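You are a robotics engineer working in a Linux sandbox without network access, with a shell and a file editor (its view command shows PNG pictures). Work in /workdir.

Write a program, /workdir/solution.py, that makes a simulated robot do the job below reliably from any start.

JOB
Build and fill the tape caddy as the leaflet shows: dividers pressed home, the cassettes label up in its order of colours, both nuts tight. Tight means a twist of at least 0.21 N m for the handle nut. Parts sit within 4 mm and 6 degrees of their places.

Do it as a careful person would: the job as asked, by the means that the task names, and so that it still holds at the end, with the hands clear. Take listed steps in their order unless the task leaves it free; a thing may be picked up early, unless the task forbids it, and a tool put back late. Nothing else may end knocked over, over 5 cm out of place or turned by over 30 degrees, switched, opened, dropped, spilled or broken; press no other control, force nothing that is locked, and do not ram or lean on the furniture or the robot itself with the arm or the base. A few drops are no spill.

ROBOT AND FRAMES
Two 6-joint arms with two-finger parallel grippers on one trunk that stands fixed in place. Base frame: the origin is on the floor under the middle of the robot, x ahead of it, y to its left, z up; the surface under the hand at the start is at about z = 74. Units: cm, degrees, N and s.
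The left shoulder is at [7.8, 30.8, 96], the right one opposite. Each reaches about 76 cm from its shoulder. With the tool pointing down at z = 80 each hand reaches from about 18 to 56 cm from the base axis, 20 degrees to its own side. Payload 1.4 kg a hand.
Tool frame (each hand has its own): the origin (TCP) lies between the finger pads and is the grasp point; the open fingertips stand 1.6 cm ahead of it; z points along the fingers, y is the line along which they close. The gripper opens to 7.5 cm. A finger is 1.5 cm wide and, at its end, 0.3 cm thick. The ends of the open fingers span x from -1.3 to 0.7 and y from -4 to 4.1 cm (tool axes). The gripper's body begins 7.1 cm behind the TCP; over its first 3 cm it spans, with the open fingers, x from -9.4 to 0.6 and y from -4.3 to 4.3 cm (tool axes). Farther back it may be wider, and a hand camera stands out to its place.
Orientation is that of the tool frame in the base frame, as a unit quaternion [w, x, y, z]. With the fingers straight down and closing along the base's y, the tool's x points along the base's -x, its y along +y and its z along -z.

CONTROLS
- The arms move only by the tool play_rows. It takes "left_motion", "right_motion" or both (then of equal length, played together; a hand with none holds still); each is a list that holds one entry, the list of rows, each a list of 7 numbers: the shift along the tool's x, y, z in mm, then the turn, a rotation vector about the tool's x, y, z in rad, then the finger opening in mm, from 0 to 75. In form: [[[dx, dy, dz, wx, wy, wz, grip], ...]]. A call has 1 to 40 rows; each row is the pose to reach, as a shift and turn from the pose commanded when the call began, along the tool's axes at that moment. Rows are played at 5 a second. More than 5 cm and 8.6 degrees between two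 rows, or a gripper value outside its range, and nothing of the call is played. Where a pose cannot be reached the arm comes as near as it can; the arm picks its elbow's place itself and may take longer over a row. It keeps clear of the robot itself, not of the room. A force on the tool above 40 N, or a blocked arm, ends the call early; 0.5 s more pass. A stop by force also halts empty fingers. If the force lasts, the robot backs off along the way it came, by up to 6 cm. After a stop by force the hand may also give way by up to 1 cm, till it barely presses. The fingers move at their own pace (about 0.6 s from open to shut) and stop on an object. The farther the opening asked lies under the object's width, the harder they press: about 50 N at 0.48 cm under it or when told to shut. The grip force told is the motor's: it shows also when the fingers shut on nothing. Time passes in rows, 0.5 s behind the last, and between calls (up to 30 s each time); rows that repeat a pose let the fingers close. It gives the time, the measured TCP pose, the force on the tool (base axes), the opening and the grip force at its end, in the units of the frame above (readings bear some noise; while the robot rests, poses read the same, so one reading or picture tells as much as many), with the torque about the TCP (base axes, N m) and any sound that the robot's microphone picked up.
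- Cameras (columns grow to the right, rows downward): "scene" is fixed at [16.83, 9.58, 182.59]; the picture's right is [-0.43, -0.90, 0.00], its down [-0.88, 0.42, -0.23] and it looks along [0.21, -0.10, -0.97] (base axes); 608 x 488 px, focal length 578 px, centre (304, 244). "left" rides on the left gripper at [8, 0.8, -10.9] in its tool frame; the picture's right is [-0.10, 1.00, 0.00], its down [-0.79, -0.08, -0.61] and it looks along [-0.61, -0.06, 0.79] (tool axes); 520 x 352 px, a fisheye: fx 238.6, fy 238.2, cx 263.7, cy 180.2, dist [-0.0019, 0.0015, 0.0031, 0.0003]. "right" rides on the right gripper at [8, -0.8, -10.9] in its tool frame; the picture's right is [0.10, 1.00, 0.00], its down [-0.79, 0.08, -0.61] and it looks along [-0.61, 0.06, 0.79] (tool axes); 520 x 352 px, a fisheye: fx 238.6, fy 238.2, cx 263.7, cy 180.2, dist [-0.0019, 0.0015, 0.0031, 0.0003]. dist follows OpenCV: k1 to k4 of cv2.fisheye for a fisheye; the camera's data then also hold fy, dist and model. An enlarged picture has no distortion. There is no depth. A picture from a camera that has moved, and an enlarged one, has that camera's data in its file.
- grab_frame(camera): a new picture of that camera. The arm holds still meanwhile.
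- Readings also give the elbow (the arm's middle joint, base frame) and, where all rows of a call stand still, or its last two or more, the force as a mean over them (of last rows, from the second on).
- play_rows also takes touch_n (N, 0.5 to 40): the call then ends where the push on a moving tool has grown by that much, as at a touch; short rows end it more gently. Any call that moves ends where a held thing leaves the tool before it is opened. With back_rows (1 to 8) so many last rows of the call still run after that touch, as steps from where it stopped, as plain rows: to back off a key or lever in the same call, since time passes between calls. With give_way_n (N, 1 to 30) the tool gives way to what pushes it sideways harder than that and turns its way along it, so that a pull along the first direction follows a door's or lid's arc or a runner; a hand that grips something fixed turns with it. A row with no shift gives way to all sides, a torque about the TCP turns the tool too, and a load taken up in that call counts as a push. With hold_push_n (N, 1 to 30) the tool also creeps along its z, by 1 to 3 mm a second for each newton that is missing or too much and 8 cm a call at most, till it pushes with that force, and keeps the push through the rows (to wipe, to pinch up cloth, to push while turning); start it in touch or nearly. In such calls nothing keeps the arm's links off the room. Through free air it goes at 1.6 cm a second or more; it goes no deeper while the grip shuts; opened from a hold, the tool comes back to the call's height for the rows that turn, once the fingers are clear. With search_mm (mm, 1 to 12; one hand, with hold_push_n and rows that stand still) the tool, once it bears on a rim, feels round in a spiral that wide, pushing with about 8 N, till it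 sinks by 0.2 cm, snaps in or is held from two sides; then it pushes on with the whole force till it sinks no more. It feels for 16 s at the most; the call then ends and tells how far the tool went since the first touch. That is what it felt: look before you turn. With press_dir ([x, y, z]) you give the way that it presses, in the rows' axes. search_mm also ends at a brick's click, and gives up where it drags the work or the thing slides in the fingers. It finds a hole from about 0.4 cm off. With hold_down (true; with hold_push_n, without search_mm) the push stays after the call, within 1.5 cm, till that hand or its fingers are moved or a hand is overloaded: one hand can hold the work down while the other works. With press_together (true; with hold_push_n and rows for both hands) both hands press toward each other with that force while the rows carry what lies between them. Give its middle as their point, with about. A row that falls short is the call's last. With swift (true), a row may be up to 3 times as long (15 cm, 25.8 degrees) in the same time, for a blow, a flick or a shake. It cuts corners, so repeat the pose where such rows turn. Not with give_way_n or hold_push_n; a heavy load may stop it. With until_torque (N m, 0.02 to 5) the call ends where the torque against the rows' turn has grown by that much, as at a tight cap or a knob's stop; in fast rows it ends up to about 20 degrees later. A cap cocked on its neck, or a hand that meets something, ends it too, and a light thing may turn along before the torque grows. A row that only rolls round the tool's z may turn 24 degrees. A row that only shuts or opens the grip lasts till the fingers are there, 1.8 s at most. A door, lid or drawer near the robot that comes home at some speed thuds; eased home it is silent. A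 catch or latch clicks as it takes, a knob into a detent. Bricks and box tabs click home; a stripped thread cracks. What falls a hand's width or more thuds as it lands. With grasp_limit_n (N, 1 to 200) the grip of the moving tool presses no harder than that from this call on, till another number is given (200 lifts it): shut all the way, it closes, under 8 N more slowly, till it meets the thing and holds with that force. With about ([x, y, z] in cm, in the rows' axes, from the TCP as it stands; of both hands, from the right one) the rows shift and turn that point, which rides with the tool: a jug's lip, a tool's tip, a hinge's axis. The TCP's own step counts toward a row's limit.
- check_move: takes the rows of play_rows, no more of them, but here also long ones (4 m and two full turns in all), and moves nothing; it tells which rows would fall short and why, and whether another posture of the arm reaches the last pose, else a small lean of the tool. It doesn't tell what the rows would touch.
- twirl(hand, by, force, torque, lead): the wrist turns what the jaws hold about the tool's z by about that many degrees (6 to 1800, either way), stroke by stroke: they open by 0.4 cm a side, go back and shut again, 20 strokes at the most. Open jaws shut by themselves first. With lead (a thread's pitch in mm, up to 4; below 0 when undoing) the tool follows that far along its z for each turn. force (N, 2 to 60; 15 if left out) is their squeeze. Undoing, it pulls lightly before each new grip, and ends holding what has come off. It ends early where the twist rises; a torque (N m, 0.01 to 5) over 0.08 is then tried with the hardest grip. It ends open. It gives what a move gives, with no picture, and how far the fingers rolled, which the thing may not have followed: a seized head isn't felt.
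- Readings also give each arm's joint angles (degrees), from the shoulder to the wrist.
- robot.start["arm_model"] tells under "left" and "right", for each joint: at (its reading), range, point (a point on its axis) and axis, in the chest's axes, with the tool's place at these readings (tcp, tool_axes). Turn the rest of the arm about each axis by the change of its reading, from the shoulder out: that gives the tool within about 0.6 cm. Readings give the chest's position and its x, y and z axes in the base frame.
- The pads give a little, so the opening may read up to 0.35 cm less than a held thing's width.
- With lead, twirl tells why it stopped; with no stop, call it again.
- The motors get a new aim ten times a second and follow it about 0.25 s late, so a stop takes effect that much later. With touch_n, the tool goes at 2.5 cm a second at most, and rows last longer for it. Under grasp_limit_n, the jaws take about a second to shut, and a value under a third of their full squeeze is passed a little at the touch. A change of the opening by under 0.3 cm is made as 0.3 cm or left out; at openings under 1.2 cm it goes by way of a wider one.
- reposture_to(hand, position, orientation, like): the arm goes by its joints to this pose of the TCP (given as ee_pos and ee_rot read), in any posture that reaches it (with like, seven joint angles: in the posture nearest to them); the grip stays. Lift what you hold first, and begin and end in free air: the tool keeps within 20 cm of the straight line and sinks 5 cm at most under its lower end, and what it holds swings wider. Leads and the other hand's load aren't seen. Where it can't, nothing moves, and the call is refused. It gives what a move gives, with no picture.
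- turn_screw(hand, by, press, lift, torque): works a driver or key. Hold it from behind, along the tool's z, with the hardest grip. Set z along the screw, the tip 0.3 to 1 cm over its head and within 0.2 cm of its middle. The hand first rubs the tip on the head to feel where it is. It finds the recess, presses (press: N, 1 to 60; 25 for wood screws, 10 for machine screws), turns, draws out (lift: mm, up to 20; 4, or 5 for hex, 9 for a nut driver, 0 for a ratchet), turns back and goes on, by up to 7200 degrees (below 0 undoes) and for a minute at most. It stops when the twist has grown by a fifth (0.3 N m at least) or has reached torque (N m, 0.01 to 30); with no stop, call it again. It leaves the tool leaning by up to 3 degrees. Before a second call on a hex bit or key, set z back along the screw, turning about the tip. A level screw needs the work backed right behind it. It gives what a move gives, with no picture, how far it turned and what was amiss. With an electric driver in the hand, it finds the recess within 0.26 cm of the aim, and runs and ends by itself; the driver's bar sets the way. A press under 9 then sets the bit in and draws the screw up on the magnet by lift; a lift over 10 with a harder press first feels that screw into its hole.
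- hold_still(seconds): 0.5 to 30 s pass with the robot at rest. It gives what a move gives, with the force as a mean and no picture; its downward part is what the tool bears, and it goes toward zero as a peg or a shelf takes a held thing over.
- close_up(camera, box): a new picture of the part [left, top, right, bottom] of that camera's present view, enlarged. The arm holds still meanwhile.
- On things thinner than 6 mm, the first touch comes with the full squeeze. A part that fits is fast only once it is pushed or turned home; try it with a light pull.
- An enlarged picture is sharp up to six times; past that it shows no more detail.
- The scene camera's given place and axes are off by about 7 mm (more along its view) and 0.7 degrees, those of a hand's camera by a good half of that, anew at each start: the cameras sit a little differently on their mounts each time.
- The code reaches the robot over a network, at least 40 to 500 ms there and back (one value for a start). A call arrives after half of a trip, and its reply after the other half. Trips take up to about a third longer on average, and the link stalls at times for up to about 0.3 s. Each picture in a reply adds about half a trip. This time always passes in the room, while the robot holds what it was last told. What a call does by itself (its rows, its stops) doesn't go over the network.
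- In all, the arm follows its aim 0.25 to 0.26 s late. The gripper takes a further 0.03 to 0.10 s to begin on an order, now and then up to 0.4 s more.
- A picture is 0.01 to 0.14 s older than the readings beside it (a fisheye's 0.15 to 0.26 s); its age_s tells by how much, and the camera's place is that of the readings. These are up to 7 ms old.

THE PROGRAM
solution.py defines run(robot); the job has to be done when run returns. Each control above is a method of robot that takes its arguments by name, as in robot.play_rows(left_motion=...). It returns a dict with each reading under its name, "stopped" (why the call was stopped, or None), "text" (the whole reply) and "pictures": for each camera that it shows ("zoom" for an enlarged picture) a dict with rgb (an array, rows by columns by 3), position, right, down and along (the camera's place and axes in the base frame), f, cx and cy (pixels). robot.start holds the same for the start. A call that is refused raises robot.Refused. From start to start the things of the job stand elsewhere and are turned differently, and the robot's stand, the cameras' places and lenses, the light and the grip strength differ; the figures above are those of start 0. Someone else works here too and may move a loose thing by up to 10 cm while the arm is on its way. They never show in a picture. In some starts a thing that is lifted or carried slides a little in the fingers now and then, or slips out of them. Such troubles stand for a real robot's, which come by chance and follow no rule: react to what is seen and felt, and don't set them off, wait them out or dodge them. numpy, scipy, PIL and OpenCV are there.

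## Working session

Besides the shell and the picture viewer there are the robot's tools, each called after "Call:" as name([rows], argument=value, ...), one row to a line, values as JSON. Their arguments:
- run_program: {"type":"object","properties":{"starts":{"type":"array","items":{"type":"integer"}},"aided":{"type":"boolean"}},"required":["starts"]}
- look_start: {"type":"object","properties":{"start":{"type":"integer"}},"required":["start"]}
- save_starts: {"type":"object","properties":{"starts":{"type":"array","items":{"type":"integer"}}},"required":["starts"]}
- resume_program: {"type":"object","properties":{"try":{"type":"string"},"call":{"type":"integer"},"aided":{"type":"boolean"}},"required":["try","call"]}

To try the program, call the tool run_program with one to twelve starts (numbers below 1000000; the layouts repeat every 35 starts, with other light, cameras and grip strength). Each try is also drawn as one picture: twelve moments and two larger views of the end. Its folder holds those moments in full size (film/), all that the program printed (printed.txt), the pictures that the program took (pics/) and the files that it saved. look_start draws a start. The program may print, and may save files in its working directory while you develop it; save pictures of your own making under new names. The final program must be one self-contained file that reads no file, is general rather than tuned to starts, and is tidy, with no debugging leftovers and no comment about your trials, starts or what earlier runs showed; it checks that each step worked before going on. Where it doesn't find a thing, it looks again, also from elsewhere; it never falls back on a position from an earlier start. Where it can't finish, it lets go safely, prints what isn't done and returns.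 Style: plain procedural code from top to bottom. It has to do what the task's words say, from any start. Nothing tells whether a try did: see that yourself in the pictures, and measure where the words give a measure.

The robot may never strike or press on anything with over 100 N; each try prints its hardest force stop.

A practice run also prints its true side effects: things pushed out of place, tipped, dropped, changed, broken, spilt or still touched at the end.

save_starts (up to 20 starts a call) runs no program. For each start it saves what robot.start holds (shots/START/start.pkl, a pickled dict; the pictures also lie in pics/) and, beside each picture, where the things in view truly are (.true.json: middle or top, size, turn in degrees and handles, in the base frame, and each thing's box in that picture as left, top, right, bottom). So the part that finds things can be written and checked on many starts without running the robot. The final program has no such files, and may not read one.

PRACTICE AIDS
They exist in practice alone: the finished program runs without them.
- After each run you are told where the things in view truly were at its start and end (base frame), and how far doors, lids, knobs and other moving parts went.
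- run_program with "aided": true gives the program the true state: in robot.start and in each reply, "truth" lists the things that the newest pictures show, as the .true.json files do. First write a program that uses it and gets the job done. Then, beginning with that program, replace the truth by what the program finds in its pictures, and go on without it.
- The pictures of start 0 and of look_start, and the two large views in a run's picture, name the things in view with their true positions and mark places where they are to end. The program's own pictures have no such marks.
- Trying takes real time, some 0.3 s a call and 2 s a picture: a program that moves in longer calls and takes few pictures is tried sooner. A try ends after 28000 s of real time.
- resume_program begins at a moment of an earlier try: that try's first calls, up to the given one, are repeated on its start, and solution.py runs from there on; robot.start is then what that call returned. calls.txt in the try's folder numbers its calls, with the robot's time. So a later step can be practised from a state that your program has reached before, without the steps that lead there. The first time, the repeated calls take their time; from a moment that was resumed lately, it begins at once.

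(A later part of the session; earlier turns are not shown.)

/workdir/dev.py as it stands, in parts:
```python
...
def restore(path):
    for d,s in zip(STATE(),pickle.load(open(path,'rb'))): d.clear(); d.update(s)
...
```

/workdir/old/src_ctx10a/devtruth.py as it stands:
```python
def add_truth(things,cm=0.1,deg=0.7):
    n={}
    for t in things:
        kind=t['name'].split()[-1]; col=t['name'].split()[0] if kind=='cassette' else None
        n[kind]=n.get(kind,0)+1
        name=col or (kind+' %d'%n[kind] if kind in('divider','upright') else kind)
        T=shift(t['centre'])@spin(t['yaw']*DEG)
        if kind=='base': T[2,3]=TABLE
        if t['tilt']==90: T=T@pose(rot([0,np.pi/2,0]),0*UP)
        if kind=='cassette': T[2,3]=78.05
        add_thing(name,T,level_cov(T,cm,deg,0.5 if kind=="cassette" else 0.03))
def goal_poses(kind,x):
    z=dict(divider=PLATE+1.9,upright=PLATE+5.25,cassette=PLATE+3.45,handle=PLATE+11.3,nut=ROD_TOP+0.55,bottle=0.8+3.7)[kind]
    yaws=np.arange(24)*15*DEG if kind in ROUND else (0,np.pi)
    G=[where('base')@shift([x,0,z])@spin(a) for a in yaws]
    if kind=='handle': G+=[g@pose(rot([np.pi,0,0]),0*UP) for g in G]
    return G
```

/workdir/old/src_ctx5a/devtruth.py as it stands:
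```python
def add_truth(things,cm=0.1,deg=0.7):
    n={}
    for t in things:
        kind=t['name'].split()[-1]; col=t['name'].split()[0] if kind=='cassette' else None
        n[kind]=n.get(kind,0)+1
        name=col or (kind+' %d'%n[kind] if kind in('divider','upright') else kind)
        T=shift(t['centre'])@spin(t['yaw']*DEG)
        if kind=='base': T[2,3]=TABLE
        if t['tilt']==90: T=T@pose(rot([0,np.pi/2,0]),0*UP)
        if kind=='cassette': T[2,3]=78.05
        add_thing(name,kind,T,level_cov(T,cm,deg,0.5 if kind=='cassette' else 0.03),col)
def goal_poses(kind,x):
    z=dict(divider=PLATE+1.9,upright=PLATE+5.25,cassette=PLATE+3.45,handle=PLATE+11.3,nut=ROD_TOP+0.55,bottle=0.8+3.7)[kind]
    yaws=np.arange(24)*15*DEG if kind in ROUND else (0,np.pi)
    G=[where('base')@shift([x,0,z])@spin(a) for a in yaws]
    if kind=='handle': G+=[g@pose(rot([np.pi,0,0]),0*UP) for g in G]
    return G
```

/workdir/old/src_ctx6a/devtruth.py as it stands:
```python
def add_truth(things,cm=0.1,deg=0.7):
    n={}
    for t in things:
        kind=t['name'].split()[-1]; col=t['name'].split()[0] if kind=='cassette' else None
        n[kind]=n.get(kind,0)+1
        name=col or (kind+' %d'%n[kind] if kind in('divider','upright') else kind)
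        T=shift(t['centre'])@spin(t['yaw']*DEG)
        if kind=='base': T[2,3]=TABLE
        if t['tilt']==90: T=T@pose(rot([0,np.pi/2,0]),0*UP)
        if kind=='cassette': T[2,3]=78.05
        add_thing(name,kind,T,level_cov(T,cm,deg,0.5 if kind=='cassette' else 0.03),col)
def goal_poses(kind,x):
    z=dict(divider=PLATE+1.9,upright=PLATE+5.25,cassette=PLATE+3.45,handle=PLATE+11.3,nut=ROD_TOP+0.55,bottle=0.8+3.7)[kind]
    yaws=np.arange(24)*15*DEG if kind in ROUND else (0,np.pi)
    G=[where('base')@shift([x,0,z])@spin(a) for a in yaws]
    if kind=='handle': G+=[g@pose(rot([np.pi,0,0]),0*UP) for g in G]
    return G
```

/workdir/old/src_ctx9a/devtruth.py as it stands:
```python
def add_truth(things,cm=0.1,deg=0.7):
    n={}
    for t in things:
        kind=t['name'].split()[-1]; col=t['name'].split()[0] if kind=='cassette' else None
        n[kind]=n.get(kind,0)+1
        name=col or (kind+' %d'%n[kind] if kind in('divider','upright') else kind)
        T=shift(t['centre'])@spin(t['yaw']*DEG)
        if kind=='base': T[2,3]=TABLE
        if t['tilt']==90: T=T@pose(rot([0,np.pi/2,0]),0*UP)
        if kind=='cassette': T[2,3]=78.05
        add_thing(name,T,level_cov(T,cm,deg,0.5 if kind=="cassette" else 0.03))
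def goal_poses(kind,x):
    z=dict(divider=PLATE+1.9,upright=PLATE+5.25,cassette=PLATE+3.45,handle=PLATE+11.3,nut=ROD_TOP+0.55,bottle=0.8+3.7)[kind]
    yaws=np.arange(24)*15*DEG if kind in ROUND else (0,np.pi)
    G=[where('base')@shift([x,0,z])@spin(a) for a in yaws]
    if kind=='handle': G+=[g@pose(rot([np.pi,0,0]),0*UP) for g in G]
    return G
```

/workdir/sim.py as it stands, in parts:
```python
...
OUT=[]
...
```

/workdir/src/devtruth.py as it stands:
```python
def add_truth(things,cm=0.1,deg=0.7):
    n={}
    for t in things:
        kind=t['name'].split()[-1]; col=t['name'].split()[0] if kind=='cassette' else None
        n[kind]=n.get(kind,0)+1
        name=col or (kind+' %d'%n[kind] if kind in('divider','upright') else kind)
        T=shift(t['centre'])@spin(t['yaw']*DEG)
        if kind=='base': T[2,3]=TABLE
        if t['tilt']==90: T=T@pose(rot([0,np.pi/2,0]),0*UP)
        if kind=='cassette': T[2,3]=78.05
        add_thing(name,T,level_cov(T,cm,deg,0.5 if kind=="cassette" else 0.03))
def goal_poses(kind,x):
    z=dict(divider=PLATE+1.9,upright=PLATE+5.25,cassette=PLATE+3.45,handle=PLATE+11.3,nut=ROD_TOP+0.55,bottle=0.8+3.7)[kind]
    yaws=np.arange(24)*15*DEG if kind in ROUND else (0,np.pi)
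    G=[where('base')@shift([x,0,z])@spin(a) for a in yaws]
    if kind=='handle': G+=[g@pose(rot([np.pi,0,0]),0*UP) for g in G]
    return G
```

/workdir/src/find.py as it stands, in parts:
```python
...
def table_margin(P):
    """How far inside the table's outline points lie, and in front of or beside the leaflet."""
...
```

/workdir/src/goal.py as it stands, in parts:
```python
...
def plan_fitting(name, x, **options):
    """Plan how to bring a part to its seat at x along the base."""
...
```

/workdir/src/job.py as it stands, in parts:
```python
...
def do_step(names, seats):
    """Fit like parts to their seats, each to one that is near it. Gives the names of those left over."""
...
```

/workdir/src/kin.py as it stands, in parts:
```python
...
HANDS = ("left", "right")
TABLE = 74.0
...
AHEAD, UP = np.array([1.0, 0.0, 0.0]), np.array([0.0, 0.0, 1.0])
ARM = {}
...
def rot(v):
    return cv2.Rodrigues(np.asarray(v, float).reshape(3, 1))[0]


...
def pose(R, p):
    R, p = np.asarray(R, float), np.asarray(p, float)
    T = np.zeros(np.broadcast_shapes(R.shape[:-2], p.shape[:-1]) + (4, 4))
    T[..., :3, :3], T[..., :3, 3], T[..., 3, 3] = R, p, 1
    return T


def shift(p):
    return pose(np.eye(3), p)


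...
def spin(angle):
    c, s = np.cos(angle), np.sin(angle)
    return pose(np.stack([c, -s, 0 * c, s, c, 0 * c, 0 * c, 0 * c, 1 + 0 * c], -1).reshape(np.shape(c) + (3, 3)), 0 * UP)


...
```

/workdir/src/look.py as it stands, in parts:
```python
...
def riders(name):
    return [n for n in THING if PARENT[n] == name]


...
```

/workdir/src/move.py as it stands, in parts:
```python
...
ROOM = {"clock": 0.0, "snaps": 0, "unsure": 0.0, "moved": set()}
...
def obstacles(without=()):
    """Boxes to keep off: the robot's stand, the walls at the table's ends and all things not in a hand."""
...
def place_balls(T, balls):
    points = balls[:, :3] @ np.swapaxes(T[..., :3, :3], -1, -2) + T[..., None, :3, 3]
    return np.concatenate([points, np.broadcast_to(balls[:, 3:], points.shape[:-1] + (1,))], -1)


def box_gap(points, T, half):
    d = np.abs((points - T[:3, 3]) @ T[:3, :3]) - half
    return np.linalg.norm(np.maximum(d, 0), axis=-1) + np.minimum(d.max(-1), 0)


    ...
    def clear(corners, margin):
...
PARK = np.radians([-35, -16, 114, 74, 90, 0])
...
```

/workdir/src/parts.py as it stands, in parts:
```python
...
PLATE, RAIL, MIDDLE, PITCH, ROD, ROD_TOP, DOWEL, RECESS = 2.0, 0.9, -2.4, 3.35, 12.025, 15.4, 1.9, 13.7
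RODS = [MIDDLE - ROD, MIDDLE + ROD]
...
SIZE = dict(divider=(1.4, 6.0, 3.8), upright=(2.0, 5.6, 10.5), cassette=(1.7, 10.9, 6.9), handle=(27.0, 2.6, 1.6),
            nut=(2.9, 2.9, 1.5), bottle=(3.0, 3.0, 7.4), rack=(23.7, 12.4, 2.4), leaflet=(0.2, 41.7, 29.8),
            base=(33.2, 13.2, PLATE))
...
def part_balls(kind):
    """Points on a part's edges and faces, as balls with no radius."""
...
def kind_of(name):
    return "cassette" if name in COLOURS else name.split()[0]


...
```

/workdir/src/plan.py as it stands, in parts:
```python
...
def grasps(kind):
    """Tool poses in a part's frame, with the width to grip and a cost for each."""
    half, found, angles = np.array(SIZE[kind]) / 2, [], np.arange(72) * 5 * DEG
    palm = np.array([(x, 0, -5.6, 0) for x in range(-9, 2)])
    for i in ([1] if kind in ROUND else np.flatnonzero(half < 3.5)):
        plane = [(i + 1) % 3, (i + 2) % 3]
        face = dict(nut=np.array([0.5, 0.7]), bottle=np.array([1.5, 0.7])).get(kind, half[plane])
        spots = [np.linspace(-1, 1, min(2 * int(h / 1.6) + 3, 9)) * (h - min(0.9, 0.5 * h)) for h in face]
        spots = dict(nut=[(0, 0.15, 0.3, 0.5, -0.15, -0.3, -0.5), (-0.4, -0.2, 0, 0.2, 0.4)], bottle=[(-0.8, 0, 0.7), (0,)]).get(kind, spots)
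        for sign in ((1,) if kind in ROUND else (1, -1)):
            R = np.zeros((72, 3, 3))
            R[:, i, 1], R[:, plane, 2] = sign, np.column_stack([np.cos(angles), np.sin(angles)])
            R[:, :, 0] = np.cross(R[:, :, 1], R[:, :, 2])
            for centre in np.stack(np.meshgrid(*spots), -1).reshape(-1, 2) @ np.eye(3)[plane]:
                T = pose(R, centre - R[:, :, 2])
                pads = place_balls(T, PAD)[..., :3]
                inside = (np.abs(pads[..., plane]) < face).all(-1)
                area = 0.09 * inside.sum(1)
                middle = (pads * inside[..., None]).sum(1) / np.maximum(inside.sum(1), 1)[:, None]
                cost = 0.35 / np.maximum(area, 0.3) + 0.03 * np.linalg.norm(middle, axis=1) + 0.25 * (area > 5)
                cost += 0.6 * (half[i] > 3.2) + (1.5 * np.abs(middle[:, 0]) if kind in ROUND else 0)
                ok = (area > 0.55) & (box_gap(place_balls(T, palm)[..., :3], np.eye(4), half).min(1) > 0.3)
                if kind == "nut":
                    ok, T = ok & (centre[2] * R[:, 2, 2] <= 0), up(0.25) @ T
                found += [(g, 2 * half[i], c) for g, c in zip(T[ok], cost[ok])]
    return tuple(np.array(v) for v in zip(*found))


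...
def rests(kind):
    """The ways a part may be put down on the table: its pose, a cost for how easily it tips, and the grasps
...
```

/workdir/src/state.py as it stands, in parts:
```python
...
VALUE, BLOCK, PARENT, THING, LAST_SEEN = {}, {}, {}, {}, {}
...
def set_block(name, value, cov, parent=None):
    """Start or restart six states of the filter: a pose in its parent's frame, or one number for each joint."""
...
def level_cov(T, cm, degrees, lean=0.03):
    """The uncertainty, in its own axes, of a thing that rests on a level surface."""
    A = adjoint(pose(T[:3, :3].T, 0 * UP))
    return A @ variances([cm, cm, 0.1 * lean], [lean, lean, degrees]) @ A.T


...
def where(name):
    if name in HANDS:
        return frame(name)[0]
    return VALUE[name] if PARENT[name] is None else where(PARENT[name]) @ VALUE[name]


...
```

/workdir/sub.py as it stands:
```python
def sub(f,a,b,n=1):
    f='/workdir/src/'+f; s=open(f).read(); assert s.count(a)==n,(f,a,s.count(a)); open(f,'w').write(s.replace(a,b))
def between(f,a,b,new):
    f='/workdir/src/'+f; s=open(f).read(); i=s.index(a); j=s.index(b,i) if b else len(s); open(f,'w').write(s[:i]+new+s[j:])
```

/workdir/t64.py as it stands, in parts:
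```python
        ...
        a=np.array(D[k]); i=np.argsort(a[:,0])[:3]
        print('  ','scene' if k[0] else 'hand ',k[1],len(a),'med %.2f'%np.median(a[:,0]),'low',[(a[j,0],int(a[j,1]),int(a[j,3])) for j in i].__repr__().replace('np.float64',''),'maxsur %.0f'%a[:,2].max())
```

View /workdir/runs/029_start2/film.png

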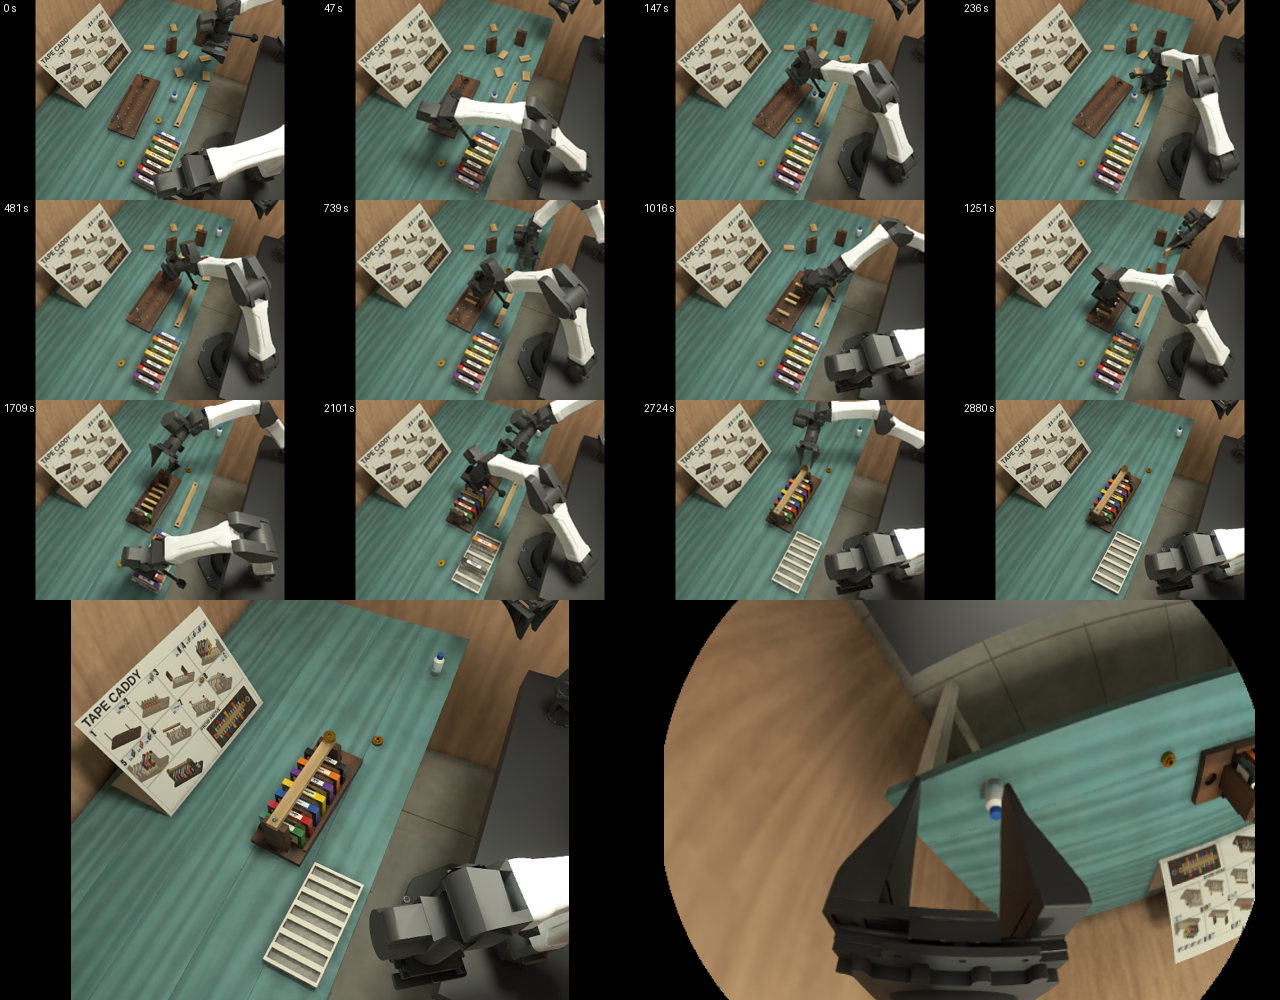

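```bash
cd /workdir && export OMP_NUM_THREADS=1 OPENBLAS_NUM_THREADS=1 && ls runs/029_start2/state*; cat > t82.py <<'E'
exec(open('dev.py').read())
restore('runs/029_start2/state1798.pkl')
n='nut 2'; print(where(n))
G,w,own=grasps('nut'); print(len(G))
ang=np.degrees(np.arctan2(G[:,0,2],-G[:,2,2])).round()
print('angles',sorted(set(ang)))
for T,toll,ok in rests('nut'): print(T[:3,2].round(),toll,ok.sum(),sorted(set(ang[ok])))
for T,toll,ok in rests('bottle'): print(T[:3,2].round(),toll,ok.sum())
t0=time.time(); print(plan_fitting(n,RODS[0]),time.time()-t0)
E
python t82.py | sed 's/np.float64//g'
```

```text
runs/029_start2/state0044.pkl
runs/029_start2/state0332.pkl
runs/029_start2/state0401.pkl
runs/029_start2/state0483.pkl
runs/029_start2/state0484.pkl
runs/029_start2/state0585.pkl
runs/029_start2/state0662.pkl
runs/029_start2/state0790.pkl
runs/029_start2/state0846.pkl
runs/029_start2/state0974.pkl
runs/029_start2/state1036.pkl
runs/029_start2/state1109.pkl
runs/029_start2/state1186.pkl
runs/029_start2/state1270.pkl
runs/029_start2/state1335.pkl
runs/029_start2/state1410.pkl
runs/029_start2/state1462.pkl
runs/029_start2/state1517.pkl
runs/029_start2/state1538.pkl
runs/029_start2/state1796.pkl
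runs/029_start2/state1797.pkl
runs/029_start2/state1798.pkl
runs/029_start2/state1799.pkl
[[ -0.07    0.998   0.     46.496]
 [  0.998   0.07   -0.    -13.614]
 [ -0.      0.     -1.     74.75 ]
 [  0.      0.      0.      1.   ]]
1388
angles [(-175.0), (-170.0), (-165.0), (-160.0), (-155.0), (-150.0), (-145.0), (-140.0), (-135.0), (-130.0), (-125.0), (-120.0), (-115.0), (-110.0), (-105.0), (-100.0), (-95.0), (-90.0), (-85.0), (-80.0), (-75.0), (-70.0), (-65.0), (-60.0), (-55.0), (-50.0), (-45.0), (-40.0), (-35.0), (-30.0), (-25.0), (-20.0), (-15.0), (-10.0), (-5.0), (0.0), (5.0), (10.0), (15.0), (20.0), (25.0), (30.0), (35.0), (40.0), (45.0), (50.0), (55.0), (60.0), (65.0), (70.0), (75.0), (80.0), (85.0), (90.0), (95.0), (100.0), (105.0), (110.0), (115.0), (120.0), (125.0), (130.0), (135.0), (140.0), (145.0), (150.0), (155.0), (160.0), (165.0), (170.0), (175.0), (180.0)]
[0. 0. 1.] 0.020689655172413793 315 [(-35.0), (-30.0), (-25.0), (-20.0), (-15.0), (-10.0), (-5.0), (0.0), (5.0), (10.0), (15.0), (20.0), (25.0), (30.0), (35.0), (40.0), (45.0), (50.0)]
[1. 0. 0.] 0.07733333333333332 362 [(55.0), (60.0), (65.0), (70.0), (75.0), (80.0), (85.0), (90.0), (95.0), (100.0), (105.0), (110.0), (115.0), (120.0), (125.0), (130.0), (135.0), (140.0), (145.0)]
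[-1.  0.  0.] 0.07733333333333332 362 [(-125.0), (-120.0), (-115.0), (-110.0), (-105.0), (-100.0), (-95.0), (-90.0), (-85.0), (-80.0), (-75.0), (-70.0), (-65.0), (-60.0), (-55.0), (-50.0), (-45.0), (-40.0), (-35.0)]
[ 0. -0. -1.] 0.0206896551724138 58 [(-175.0), (-170.0), (-165.0), (-160.0), (-155.0), (-150.0), (150.0), (155.0), (160.0), (165.0), (170.0), (175.0), (180.0)]
[0. 0. 1.] 0.09866666666666668 67
(inf, []) 0.8909733295440674
```

```bash
cd /workdir && export OMP_NUM_THREADS=1 OPENBLAS_NUM_THREADS=1 && python - <<'E'
from sub import *
sub('plan.py','''        spots = dict(nut=[(0, 0.15, 0.3, 0.5, -0.15, -0.3, -0.5), (-0.4, -0.2, 0, 0.2, 0.4)], bottle=[(-0.8, 0, 0.7), (0,)]).get(kind, spots)
''','''        spots = dict(nut=[(0, 0.15, 0.3, 0.5, -0.15, -0.3, -0.5), (-0.4, -0.2, 0, 0.2, 0.4)],
                     bottle=[(-0.8, 0, 0.7), (0,)]).get(kind, spots)
''')
E
grep -n "plane = " src/plan.py; cat dev.py | head -40
```

```text
15:        plane = [(i + 1) % 3, (i + 2) % 3]
import sys,pickle,json,os,time
MODS='kin state cam shapes parts track look find move plan goal survey act fit screw drag job'.split()+os.environ.get('MORE','').split()
for _m in MODS:
    exec(compile(open(f'/workdir/src/{_m}.py').read(),f'/workdir/src/{_m}.py','exec'))
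np.set_printoptions(precision=3,suppress=True,linewidth=200)
def shot(s): return pickle.load(open(f'/workdir/shots/{s}/start.pkl','rb'))
def bgr(pic,scale=1): return cv2.resize(np.ascontiguousarray(pic['rgb'][...,::-1]),None,fx=scale,fy=scale,interpolation=cv2.INTER_CUBIC if scale>=1 else cv2.INTER_AREA)
def dots(im,uv,scale=1,col=(0,0,255),r=14):
    for u in uv: cv2.circle(im,(int(((u[0]+.5)*scale-.5)*16),int(((u[1]+.5)*scale-.5)*16)),r,col,-1,cv2.LINE_AA,4)
    return im
def draw(pic,names=None,scale=1,im=None,col=(0,0,255),step=7.0):
    if im is None: im=bgr(pic,scale)
    for n in names or THING:
        T=relative(pic['camera']+' camera',n)[0]
        m=edge_samples(pic,T,THING[n]['shape'],surroundings(pic,[n]),step)
        dots(im,project(pic,apply(T,m['X'])),scale,col)
    return im
def sheet(ims,out,cols=4):
    h=max(i.shape[0] for i in ims); w=max(i.shape[1] for i in ims)
    ims=[np.pad(i,((0,h-i.shape[0]),(0,w-i.shape[1]),(0,0))) for i in ims]
    while len(ims)%cols: ims.append(ims[0]*0)
    cv2.imwrite(out,np.vstack([np.hstack(ims[i:i+cols]) for i in range(0,len(ims),cols)]))
def truth_of(s):
    out=[]
    for c in ('scene','right','left'):
        for t in json.load(open(f'/workdir/shots/{s}/pics/000_{c}.true.json'))['things']:
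            if not any(t['centre']==o['centre'] for o in out): out.append(t)
    return out
exec(open('/workdir/src/devtruth.py').read())
def load_state(path='/workdir/v/state0.pkl'):
    for d,s in zip((VALUE,BLOCK,PARENT,THING,FILTER,ARM),pickle.load(open(path,'rb'))): d.clear(); d.update(s)
def sync(l):
    for h in HANDS: note_joints(h,inverse(h,read_pose(l['r'],h))[0]); ARM[h]['gap']=l['r'][h+'_finger_gap']
    return adopt(l['pic'],l['cam'])
def all_points(pic,T,shape,step=12.0):
    P=[]
    for Ts,s in spread_out(shape,T):
        if s['edges']:
            for p,t in outline(s,inv(Ts)[:3,3],step*np.linalg.norm(Ts[:3,3])/pic['f']): P.append(apply(Ts,p))
    return np.vstack(P)
```

```bash
cd /workdir && export OMP_NUM_THREADS=1 OPENBLAS_NUM_THREADS=1 && python - <<'E'
from sub import *
sub('plan.py','-0.15, -0.3, -0.5), (-0.4','-0.15, -0.3, -0.45, -0.62), (-0.4')
E
python t82.py | sed 's/np.float64//g' | tail -42 | cut -c1-260
cat > t83.py <<'E'
# planner-level test of dropped parts in random poses
exec(open('sim.py').read().split("if __name__")[0])
import glob
rng=np.random.default_rng(int(sys.argv[1]))
cases=dict(nutflip=('nut',(180,0,0)),nutrim=('nut',(0,90,0)),bottle=('bottle',(0,90,0)),cassflat=('cassette',(0,90,0)),cassend=('cassette',(90,0,0)),cassflip=('cassette',(180,0,0)),upflat=('upright',(0,90,0)),upedge=('upright',(90,0,0)),handle=('handle',(90,0,0)))
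def state(s,kind):
    for f in sorted(glob.glob(f'runs/029_start{s}/state*.pkl'))[::-1]:
        restore(f); ROOM['clock']=0
        ns=[n for n in THING if kind_of(n)==kind and PARENT[n]!='base']
        if ns: return ns[0]
for c in sys.argv[2:]:
  kind,turn=cases[c]; res=[]
  for k in range(9):
    s=(11,16,17)[k%3]; n=state(s,kind)
    for h in HANDS: ARM[h]['joints']=PARK.copy()
    R=rot(np.radians(turn)); ext=np.abs(R)@np.array(SIZE[kind])/2
    while True:
        T=shift([rng.uniform(35,62),rng.uniform(-35,35),TABLE+ext[2]])@spin(rng.uniform(0,6.3))@pose(R,0*UP)
        P=place_balls(T,part_balls(kind))[:,:3]
        if min(box_gap(P,*b).min() for b in obstacles([n]))>0.3 and table_margin(P).min()>0: break
    set_block(n,T,level_cov(T,0.1,1)); THING[n]['oriented']=1.0
    seats=dict(nut=RODS,upright=RODS,bottle=[RECESS],handle=[MIDDLE],cassette=[MIDDLE+3*PITCH])[kind]
    seats=[x for x in seats if not any(kind_of(o)==kind and abs(VALUE[o][0,3]-x)<1 for o in riders('base'))]
    OUT.clear(); t0=time.time(); gap=min(box_gap(P,*b).min() for b in obstacles([n])); left=do_step([n],seats)
    print(c,s,T[:2,3].round(),T[:2,2].round(1),'gap %.1f'%gap,'FAIL' if left else 'ok',' '.join(OUT)[:150],'t%.0f'%(time.time()-t0),flush=True)
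E
(python t83.py 0 nutflip nutrim bottle handle > v/a.txt &  python t83.py 1 cassflat cassend cassflip upflat upedge > v/b.txt; wait); cat v/a.txt v/b.txt
```

```text
[[ -0.07    0.998   0.     46.496]
 [  0.998   0.07   -0.    -13.614]
 [ -0.      0.     -1.     74.75 ]
 [  0.      0.      0.      1.   ]]
1494
angles [(-175.0), (-170.0), (-165.0), (-160.0), (-155.0), (-150.0), (-145.0), (-140.0), (-135.0), (-130.0), (-125.0), (-120.0), (-115.0), (-110.0), (-105.0), (-100.0), (-95.0), (-90.0), (-85.0), (-80.0), (-75.0), (-70.0), (-65.0), (-60.0), (-55.0), (-50.0), (-
[0. 0. 1.] 0.020689655172413793 315 [(-35.0), (-30.0), (-25.0), (-20.0), (-15.0), (-10.0), (-5.0), (0.0), (5.0), (10.0), (15.0), (20.0), (25.0), (30.0), (35.0), (40.0), (45.0), (50.0)]
[1. 0. 0.] 0.07733333333333332 412 [(55.0), (60.0), (65.0), (70.0), (75.0), (80.0), (85.0), (90.0), (95.0), (100.0), (105.0), (110.0), (115.0), (120.0), (125.0), (130.0), (135.0), (140.0), (145.0)]
[-1.  0.  0.] 0.07733333333333332 372 [(-125.0), (-120.0), (-115.0), (-110.0), (-105.0), (-100.0), (-95.0), (-90.0), (-85.0), (-80.0), (-75.0), (-70.0), (-65.0), (-60.0), (-55.0), (-50.0), (-45.0), (-40.0), (-35.0)]
[ 0. -0. -1.] 0.0206896551724138 81 [(-175.0), (-170.0), (-165.0), (-160.0), (145.0), (150.0), (155.0), (160.0), (165.0), (170.0), (175.0), (180.0)]
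[0. 0. 1.] 0.09866666666666668 67
((6.8036208152771), [('right', array([[ -0.07 ,   0.998,   0.   ,  46.496],
       [  0.998,   0.07 ,  -0.   , -13.614],
       [ -0.   ,   0.   ,  -1.   ,  74.75 ],
       [  0.   ,   0.   ,   0.   ,   1.   ]]), array([[ 0.819,  0.   ,  0.574, -0.774],
       [ 0.   ,  1.   ,  0.   ,  0.   ],
       [-0.574,  0.   ,  0.819, -1.189],
       [ 0.   ,  0.   ,  0.   ,  1.   ]]), (2.9), array([[ 0.   , -0.985,  0.174, 37.5  ],
       [ 0.   ,  0.174,  0.985,  4.5  ],
       [-1.   ,  0.   ,  0.   , 75.45 ],
       [ 0.   ,  0.   ,  0.   ,  1.   ]])), ('left', array([[ 0.   , -0.985,  0.174, 37.5  ],
       [ 0.   ,  0.174,  0.985,  4.5  ],
       [-1.   ,  0.   ,  0.   , 75.45 ],
       [ 0.   ,  0.   ,  0.   ,  1.   ]]), array([[-0.574,  0.   ,  0.819, -0.819],
       [ 0.   ,  1.   ,  0.   ,  0.   ],
       [-0.819,  0.   , -0.574,  0.824],
       [ 0.   ,  0.   ,  0.   ,  1.   ]]), (2.9), array([[ 0.996,  0.095,  0.   , 57.197],
       [-0.095,  0.996,  0.   , 25.065],
       [-0.   , -0.   ,  1.   , 89.548],
       [ 0.   ,  0.   ,  0.   ,  1.   ]]))]) 1.285370111465454
nutflip 11 [35. 22.] [-0. -0.] gap 6.8 ok nut2:ll6.7 nut2:l2.2 [l 200/5] t3
nutflip 16 [60. 22.] [ 0. -0.] gap 6.6 ok nut2:lr6.8 nut2:r2.3 [l 160/20] t3
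nutflip 17 [ 58. -33.] [-0.  0.] gap 13.4 ok nut1:rr6.8 nut1:r2.4 [r 190/10] t3
nutflip 11 [40. 25.] [-0.  0.] gap 2.4 ok nut2:ll6.7 nut2:l2.3 [l 200/5] t3
nutflip 16 [38. 12.] [-0.  0.] gap 2.9 ok nut2:inf **FAILED nut 2** nut2:inf <aside bottle [('left', 3.0, [33.0, 0.0, 77.7])]> nut2:rr7.3 nut2:r2.4 [l 160/20] t9
nutflip 17 [61. 13.] [-0.  0.] gap 2.8 ok nut1:lr6.8 nut1:r2.3 [r 190/10] t3
nutflip 11 [54. -8.] [ 0. -0.] gap 0.8 ok nut2:inf **FAILED nut 2** nut2:inf <aside bottle [('right', 3.0, [37.5, -15.0, 77.7])]> nut2:rl7.2 nut2:l2.4 [l 200/5] t7
nutflip 16 [ 59. -19.] [-0.  0.] gap 1.3 FAIL nut2:inf **FAILED nut 2** nut2:inf **FAILED nut 2** nut2:inf **FAILED nut 2** t9
nutflip 17 [ 44. -24.] [0. 0.] gap 5.2 ok nut1:rr6.8 nut1:r2.3 [r 190/10] t3
nutrim 11 [ 57. -19.] [0.9 0.3] gap 3.4 ok nut2:rl4.9 nut2:l2.4 [l 200/5] t2
nutrim 16 [ 46. -21.] [0.8 0.5] gap 1.3 ok nut2:r3.6 [l 160/20] t1
nutrim 17 [38.  9.] [ 0.9 -0.4] gap 5.0 ok nut1:rr4.8 nut1:r2.3 [r 190/10] t4
nutrim 11 [61. -3.] [ 0.1 -1. ] gap 1.8 ok nut2:rl5.4 nut2:l2.4 [l 200/5] t3
nutrim 16 [ 60. -27.] [-0.1 -1. ] gap 8.0 ok nut2:r2.9 [l 160/20] t1
nutrim 17 [60. 33.] [1.  0.1] gap 12.3 ok nut1:lr4.8 nut1:r2.4 [r 190/10] t3
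nutrim 11 [58. 34.] [ 1.  -0.3] gap 4.8 ok nut2:ll4.7 nut2:l2.3 [l 200/5] t3
nutrim 16 [57. 30.] [-0.1  1. ] gap 3.8 ok nut2:l2.4 [l 160/20] t1
nutrim 17 [36. 16.] [-0.7 -0.7] gap 4.8 ok nut1:l2.3 [r 190/10] t2
bottle 11 [ 50. -17.] [0. 1.] gap 7.6 FAIL bot:inf **FAILED bottle** bot:inf **FAILED bottle** bot:inf **FAILED bottle** t2
bottle 16 [ 59. -19.] [0.7 0.7] gap 1.2 FAIL bot:inf **FAILED bottle** bot:inf **FAILED bottle** bot:inf **FAILED bottle** t2
bottle 17 [51. 24.] [0.6 0.8] gap 1.4 FAIL bot:inf **FAILED bottle** bot:inf **FAILED bottle** bot:inf **FAILED bottle** t2
bottle 11 [ 53. -16.] [-0.3 -1. ] gap 6.5 ok bot:r2.1 t0
bottle 16 [ 60. -26.] [ 0.7 -0.7] gap 4.7 FAIL bot:inf **FAILED bottle** bot:inf **FAILED bottle** bot:inf **FAILED bottle** t2
bottle 17 [37. -8.] [-0.9  0.4] gap 3.5 ok bot:r1.9 t0
bottle 11 [ 43. -16.] [ 0.7 -0.7] gap 7.3 ok bot:r2.0 t0
bottle 16 [ 62. -13.] [0.4 0.9] gap 2.6 FAIL bot:inf **FAILED bottle** bot:inf **FAILED bottle** bot:inf **FAILED bottle** t2
bottle 17 [59. 22.] [-0.5 -0.9] gap 2.7 FAIL bot:inf **FAILED bottle** bot:inf **FAILED bottle** bot:inf **FAILED bottle** t2
handle 11 [61. 30.] [-1. -0.] gap 3.1 FAIL han:inf **FAILED handle** han:inf <drag handle left z=76.1 axis [ 0.34 -0.   -0.94] y [0.94 0.   0.34]> ([63. 41. 75.] -> [[0.09, 60.44], [-1.0, 29.8] t12
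handle 16 [ 51. -21.] [-0.2  1. ] gap 1.1 FAIL han:inf **FAILED handle** han:inf **FAILED handle** han:inf **FAILED handle** t7
handle 17 [ 49. -29.] [-0.1 -1. ] gap 9.5 FAIL han:inf **FAILED handle** han:inf **FAILED handle** han:inf **FAILED handle** t8
handle 11 [ 50. -35.] [-1.  -0.2] gap 3.5 FAIL han:inf **FAILED handle** han:inf **FAILED handle** han:inf **FAILED handle** t6
handle 16 [37. -0.] [-1.  0.] gap 3.6 FAIL han:inf **FAILED handle** han:inf **FAILED handle** han:inf **FAILED handle** t8
handle 17 [ 55. -29.] [0.6 0.8] gap 2.1 FAIL han:inf **FAILED handle** han:inf **FAILED handle** han:inf **FAILED handle** t7
handle 11 [61.  0.] [-1. -0.] gap 3.0 FAIL han:inf **FAILED handle** han:inf <drag handle right z=76.0 axis [ 0.44 -0.24 -0.87] y [0.9  0.06 0.44]> ([ 65. -10.  75.] -> [[-0.04, 60.83], [-1.0,  t7
handle 16 [ 50. -28.] [0.6 0.8] gap 2.7 FAIL han:inf **FAILED handle** han:inf **FAILED handle** han:inf **FAILED handle** t7
handle 17 [60. 13.] [-0.9 -0.5] gap 0.7 FAIL han:inf **FAILED handle** han:inf **FAILED handle** han:inf **FAILED handle** t8
cassflat 11 [ 61. -13.] [-0.9  0.5] gap 2.6 ok bla:rl6.3 bla:l2.0 t1
cassflat 16 [ 47. -26.] [-0.8  0.6] gap 0.8 ok bla:rr6.1 bla:r2.1 t1
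cassflat 17 [61. 16.] [-1.  -0.3] gap 0.4 ok bla:ll5.9 bla:l2.1 t1
cassflat 11 [ 42. -24.] [ 1.  -0.2] gap 3.3 ok bla:rr5.7 bla:r2.1 t1
cassflat 16 [ 49. -27.] [-0.7 -0.7] gap 2.2 ok bla:rr6.0 bla:r2.2 t1
cassflat 17 [ 40. -29.] [ 0.6 -0.8] gap 3.6 ok bla:rr5.8 bla:r2.1 t1
cassflat 11 [ 42. -35.] [-0.6 -0.8] gap 14.7 ok bla:rl5.9 bla:l2.1 t1
cassflat 16 [ 61. -24.] [-1.   0.1] gap 1.6 ok bla:inf **FAILED black** bla:inf <drag black right z=76.0 axis [ 0.42  0.04 -0.91] y [-0.91  0.01 -0.42]> ([ 66. -18.  75.] -> [[-0.0, 57.45], [0.0, - t2
cassflat 17 [57. 27.] [-0.5 -0.9] gap 3.2 ok bla:lll9.3 bla:lr5.9 bla:r2.3 t1
cassend 11 [ 57. -31.] [-0.9 -0.5] gap 13.6 ok bla:rl4.1 bla:l2.0 t1
cassend 16 [ 54. -22.] [0.6 0.8] gap 0.7 ok bla:rr4.4 bla:r2.2 t1
cassend 17 [38.  9.] [0.7 0.7] gap 1.0 ok bla:l2.5 t1
cassend 11 [ 62. -18.] [1. 0.] gap 6.0 ok bla:rr4.4 bla:r2.1 t1
cassend 16 [ 54. -26.] [0.7 0.7] gap 4.4 ok bla:rr4.4 bla:r2.1 t1
cassend 17 [61. 19.] [-1.  -0.3] gap 2.3 ok bla:ll4.3 bla:l2.1 t1
cassend 11 [ 48. -20.] [ 0.7 -0.7] gap 2.4 ok bla:rr4.2 bla:r2.0 t1
cassend 16 [61. -7.] [1.  0.3] gap 0.8 ok bla:rr4.4 bla:r2.1 t1
cassend 17 [ 58. -26.] [-1.   0.1] gap 7.3 ok bla:rl4.2 bla:r2.1 t1
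cassflip 11 [40. -8.] [ 0. -0.] gap 1.6 ok bla:rr4.3 bla:r2.1 t1
cassflip 16 [ 59. -34.] [0. 0.] gap 14.5 ok bla:rr4.4 bla:r2.1 t1
cassflip 17 [ 62. -17.] [-0. -0.] gap 0.9 ok bla:rr4.3 bla:r2.0 t1
cassflip 11 [ 38. -19.] [-0.  0.] gap 9.6 ok bla:rr4.3 bla:r2.1 t1
cassflip 16 [58. 16.] [-0.  0.] gap 1.2 ok bla:lrr6.6 bla:rr4.4 bla:r2.1 t2
cassflip 17 [43. 20.] [0. 0.] gap 2.0 ok bla:rr4.4 bla:r2.1 t1
cassflip 11 [37. 32.] [-0.  0.] gap 1.6 ok bla:lr4.3 bla:r2.0 t1
cassflip 16 [ 36. -22.] [-0.  0.] gap 0.4 ok bla:rr4.4 bla:r2.1 t1
cassflip 17 [ 50. -24.] [-0. -0.] gap 0.6 ok bla:rr4.3 bla:r2.0 t1
upflat 11 [ 43. -28.] [-0. -1.] gap 7.0 ok upr1:rl3.9 upr1:l1.7 t2
upflat 16 [ 45. -34.] [0.9 0.5] gap 10.1 ok upr1:rl4.4 upr1:l1.7 t2
upflat 17 [ 57. -31.] [0.8 0.6] gap 8.1 ok upr2:rrl6.0 upr2:rl4.0 upr2:l1.7 t3
upflat 11 [39. -8.] [-0.5  0.8] gap 3.3 ok upr1:rl3.9 upr1:l1.7 t1
upflat 16 [ 36. -30.] [ 1.  -0.2] gap 6.7 ok upr1:rl4.0 upr1:l1.7 t1
upflat 17 [52. 31.] [-0.6  0.8] gap 0.4 ok upr2:lrr7.4 upr2:rr4.0 upr2:r1.9 t2
upflat 11 [ 55. -30.] [0.5 0.9] gap 8.3 ok upr1:rrl6.2 upr1:rl4.0 upr1:l1.7 t3
upflat 16 [ 37. -31.] [0.2 1. ] gap 4.8 ok upr1:rl4.0 upr1:l1.7 t2
upflat 17 [ 45. -31.] [-0.6 -0.8] gap 7.2 ok upr2:rl4.0 upr2:l1.7 t2
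upedge 11 [ 42. -15.] [-0.9 -0.5] gap 2.2 ok upr1:rl3.8 upr1:l1.9 t1
upedge 16 [ 55. -26.] [-0.9 -0.4] gap 5.6 ok upr1:rl3.8 upr1:l1.8 t1
upedge 17 [ 57. -23.] [-0.7  0.7] gap 0.3 ok upr2:rr3.8 upr2:r1.9 t1
upedge 11 [ 40. -18.] [0. 1.] gap 6.9 ok upr1:rl3.8 upr1:l1.8 t1
upedge 16 [ 57. -31.] [-0.9 -0.5] gap 10.7 ok upr1:rl3.8 upr1:l1.8 t1
upedge 17 [57. 30.] [-0.9  0.5] gap 4.9 ok upr2:ll3.9 upr2:l1.9 t1
upedge 11 [39. -4.] [0.4 0.9] gap 2.0 ok upr1:l2.0 t0
upedge 16 [ 47. -26.] [-0.2 -1. ] gap 2.6 ok upr1:r1.8 t0
upedge 17 [61. 22.] [-0.1 -1. ] gap 2.2 FAIL upr2:inf **FAILED upright 2** upr2:inf **FAILED upright 2** upr2:inf **FAILED upright 2** t5
```

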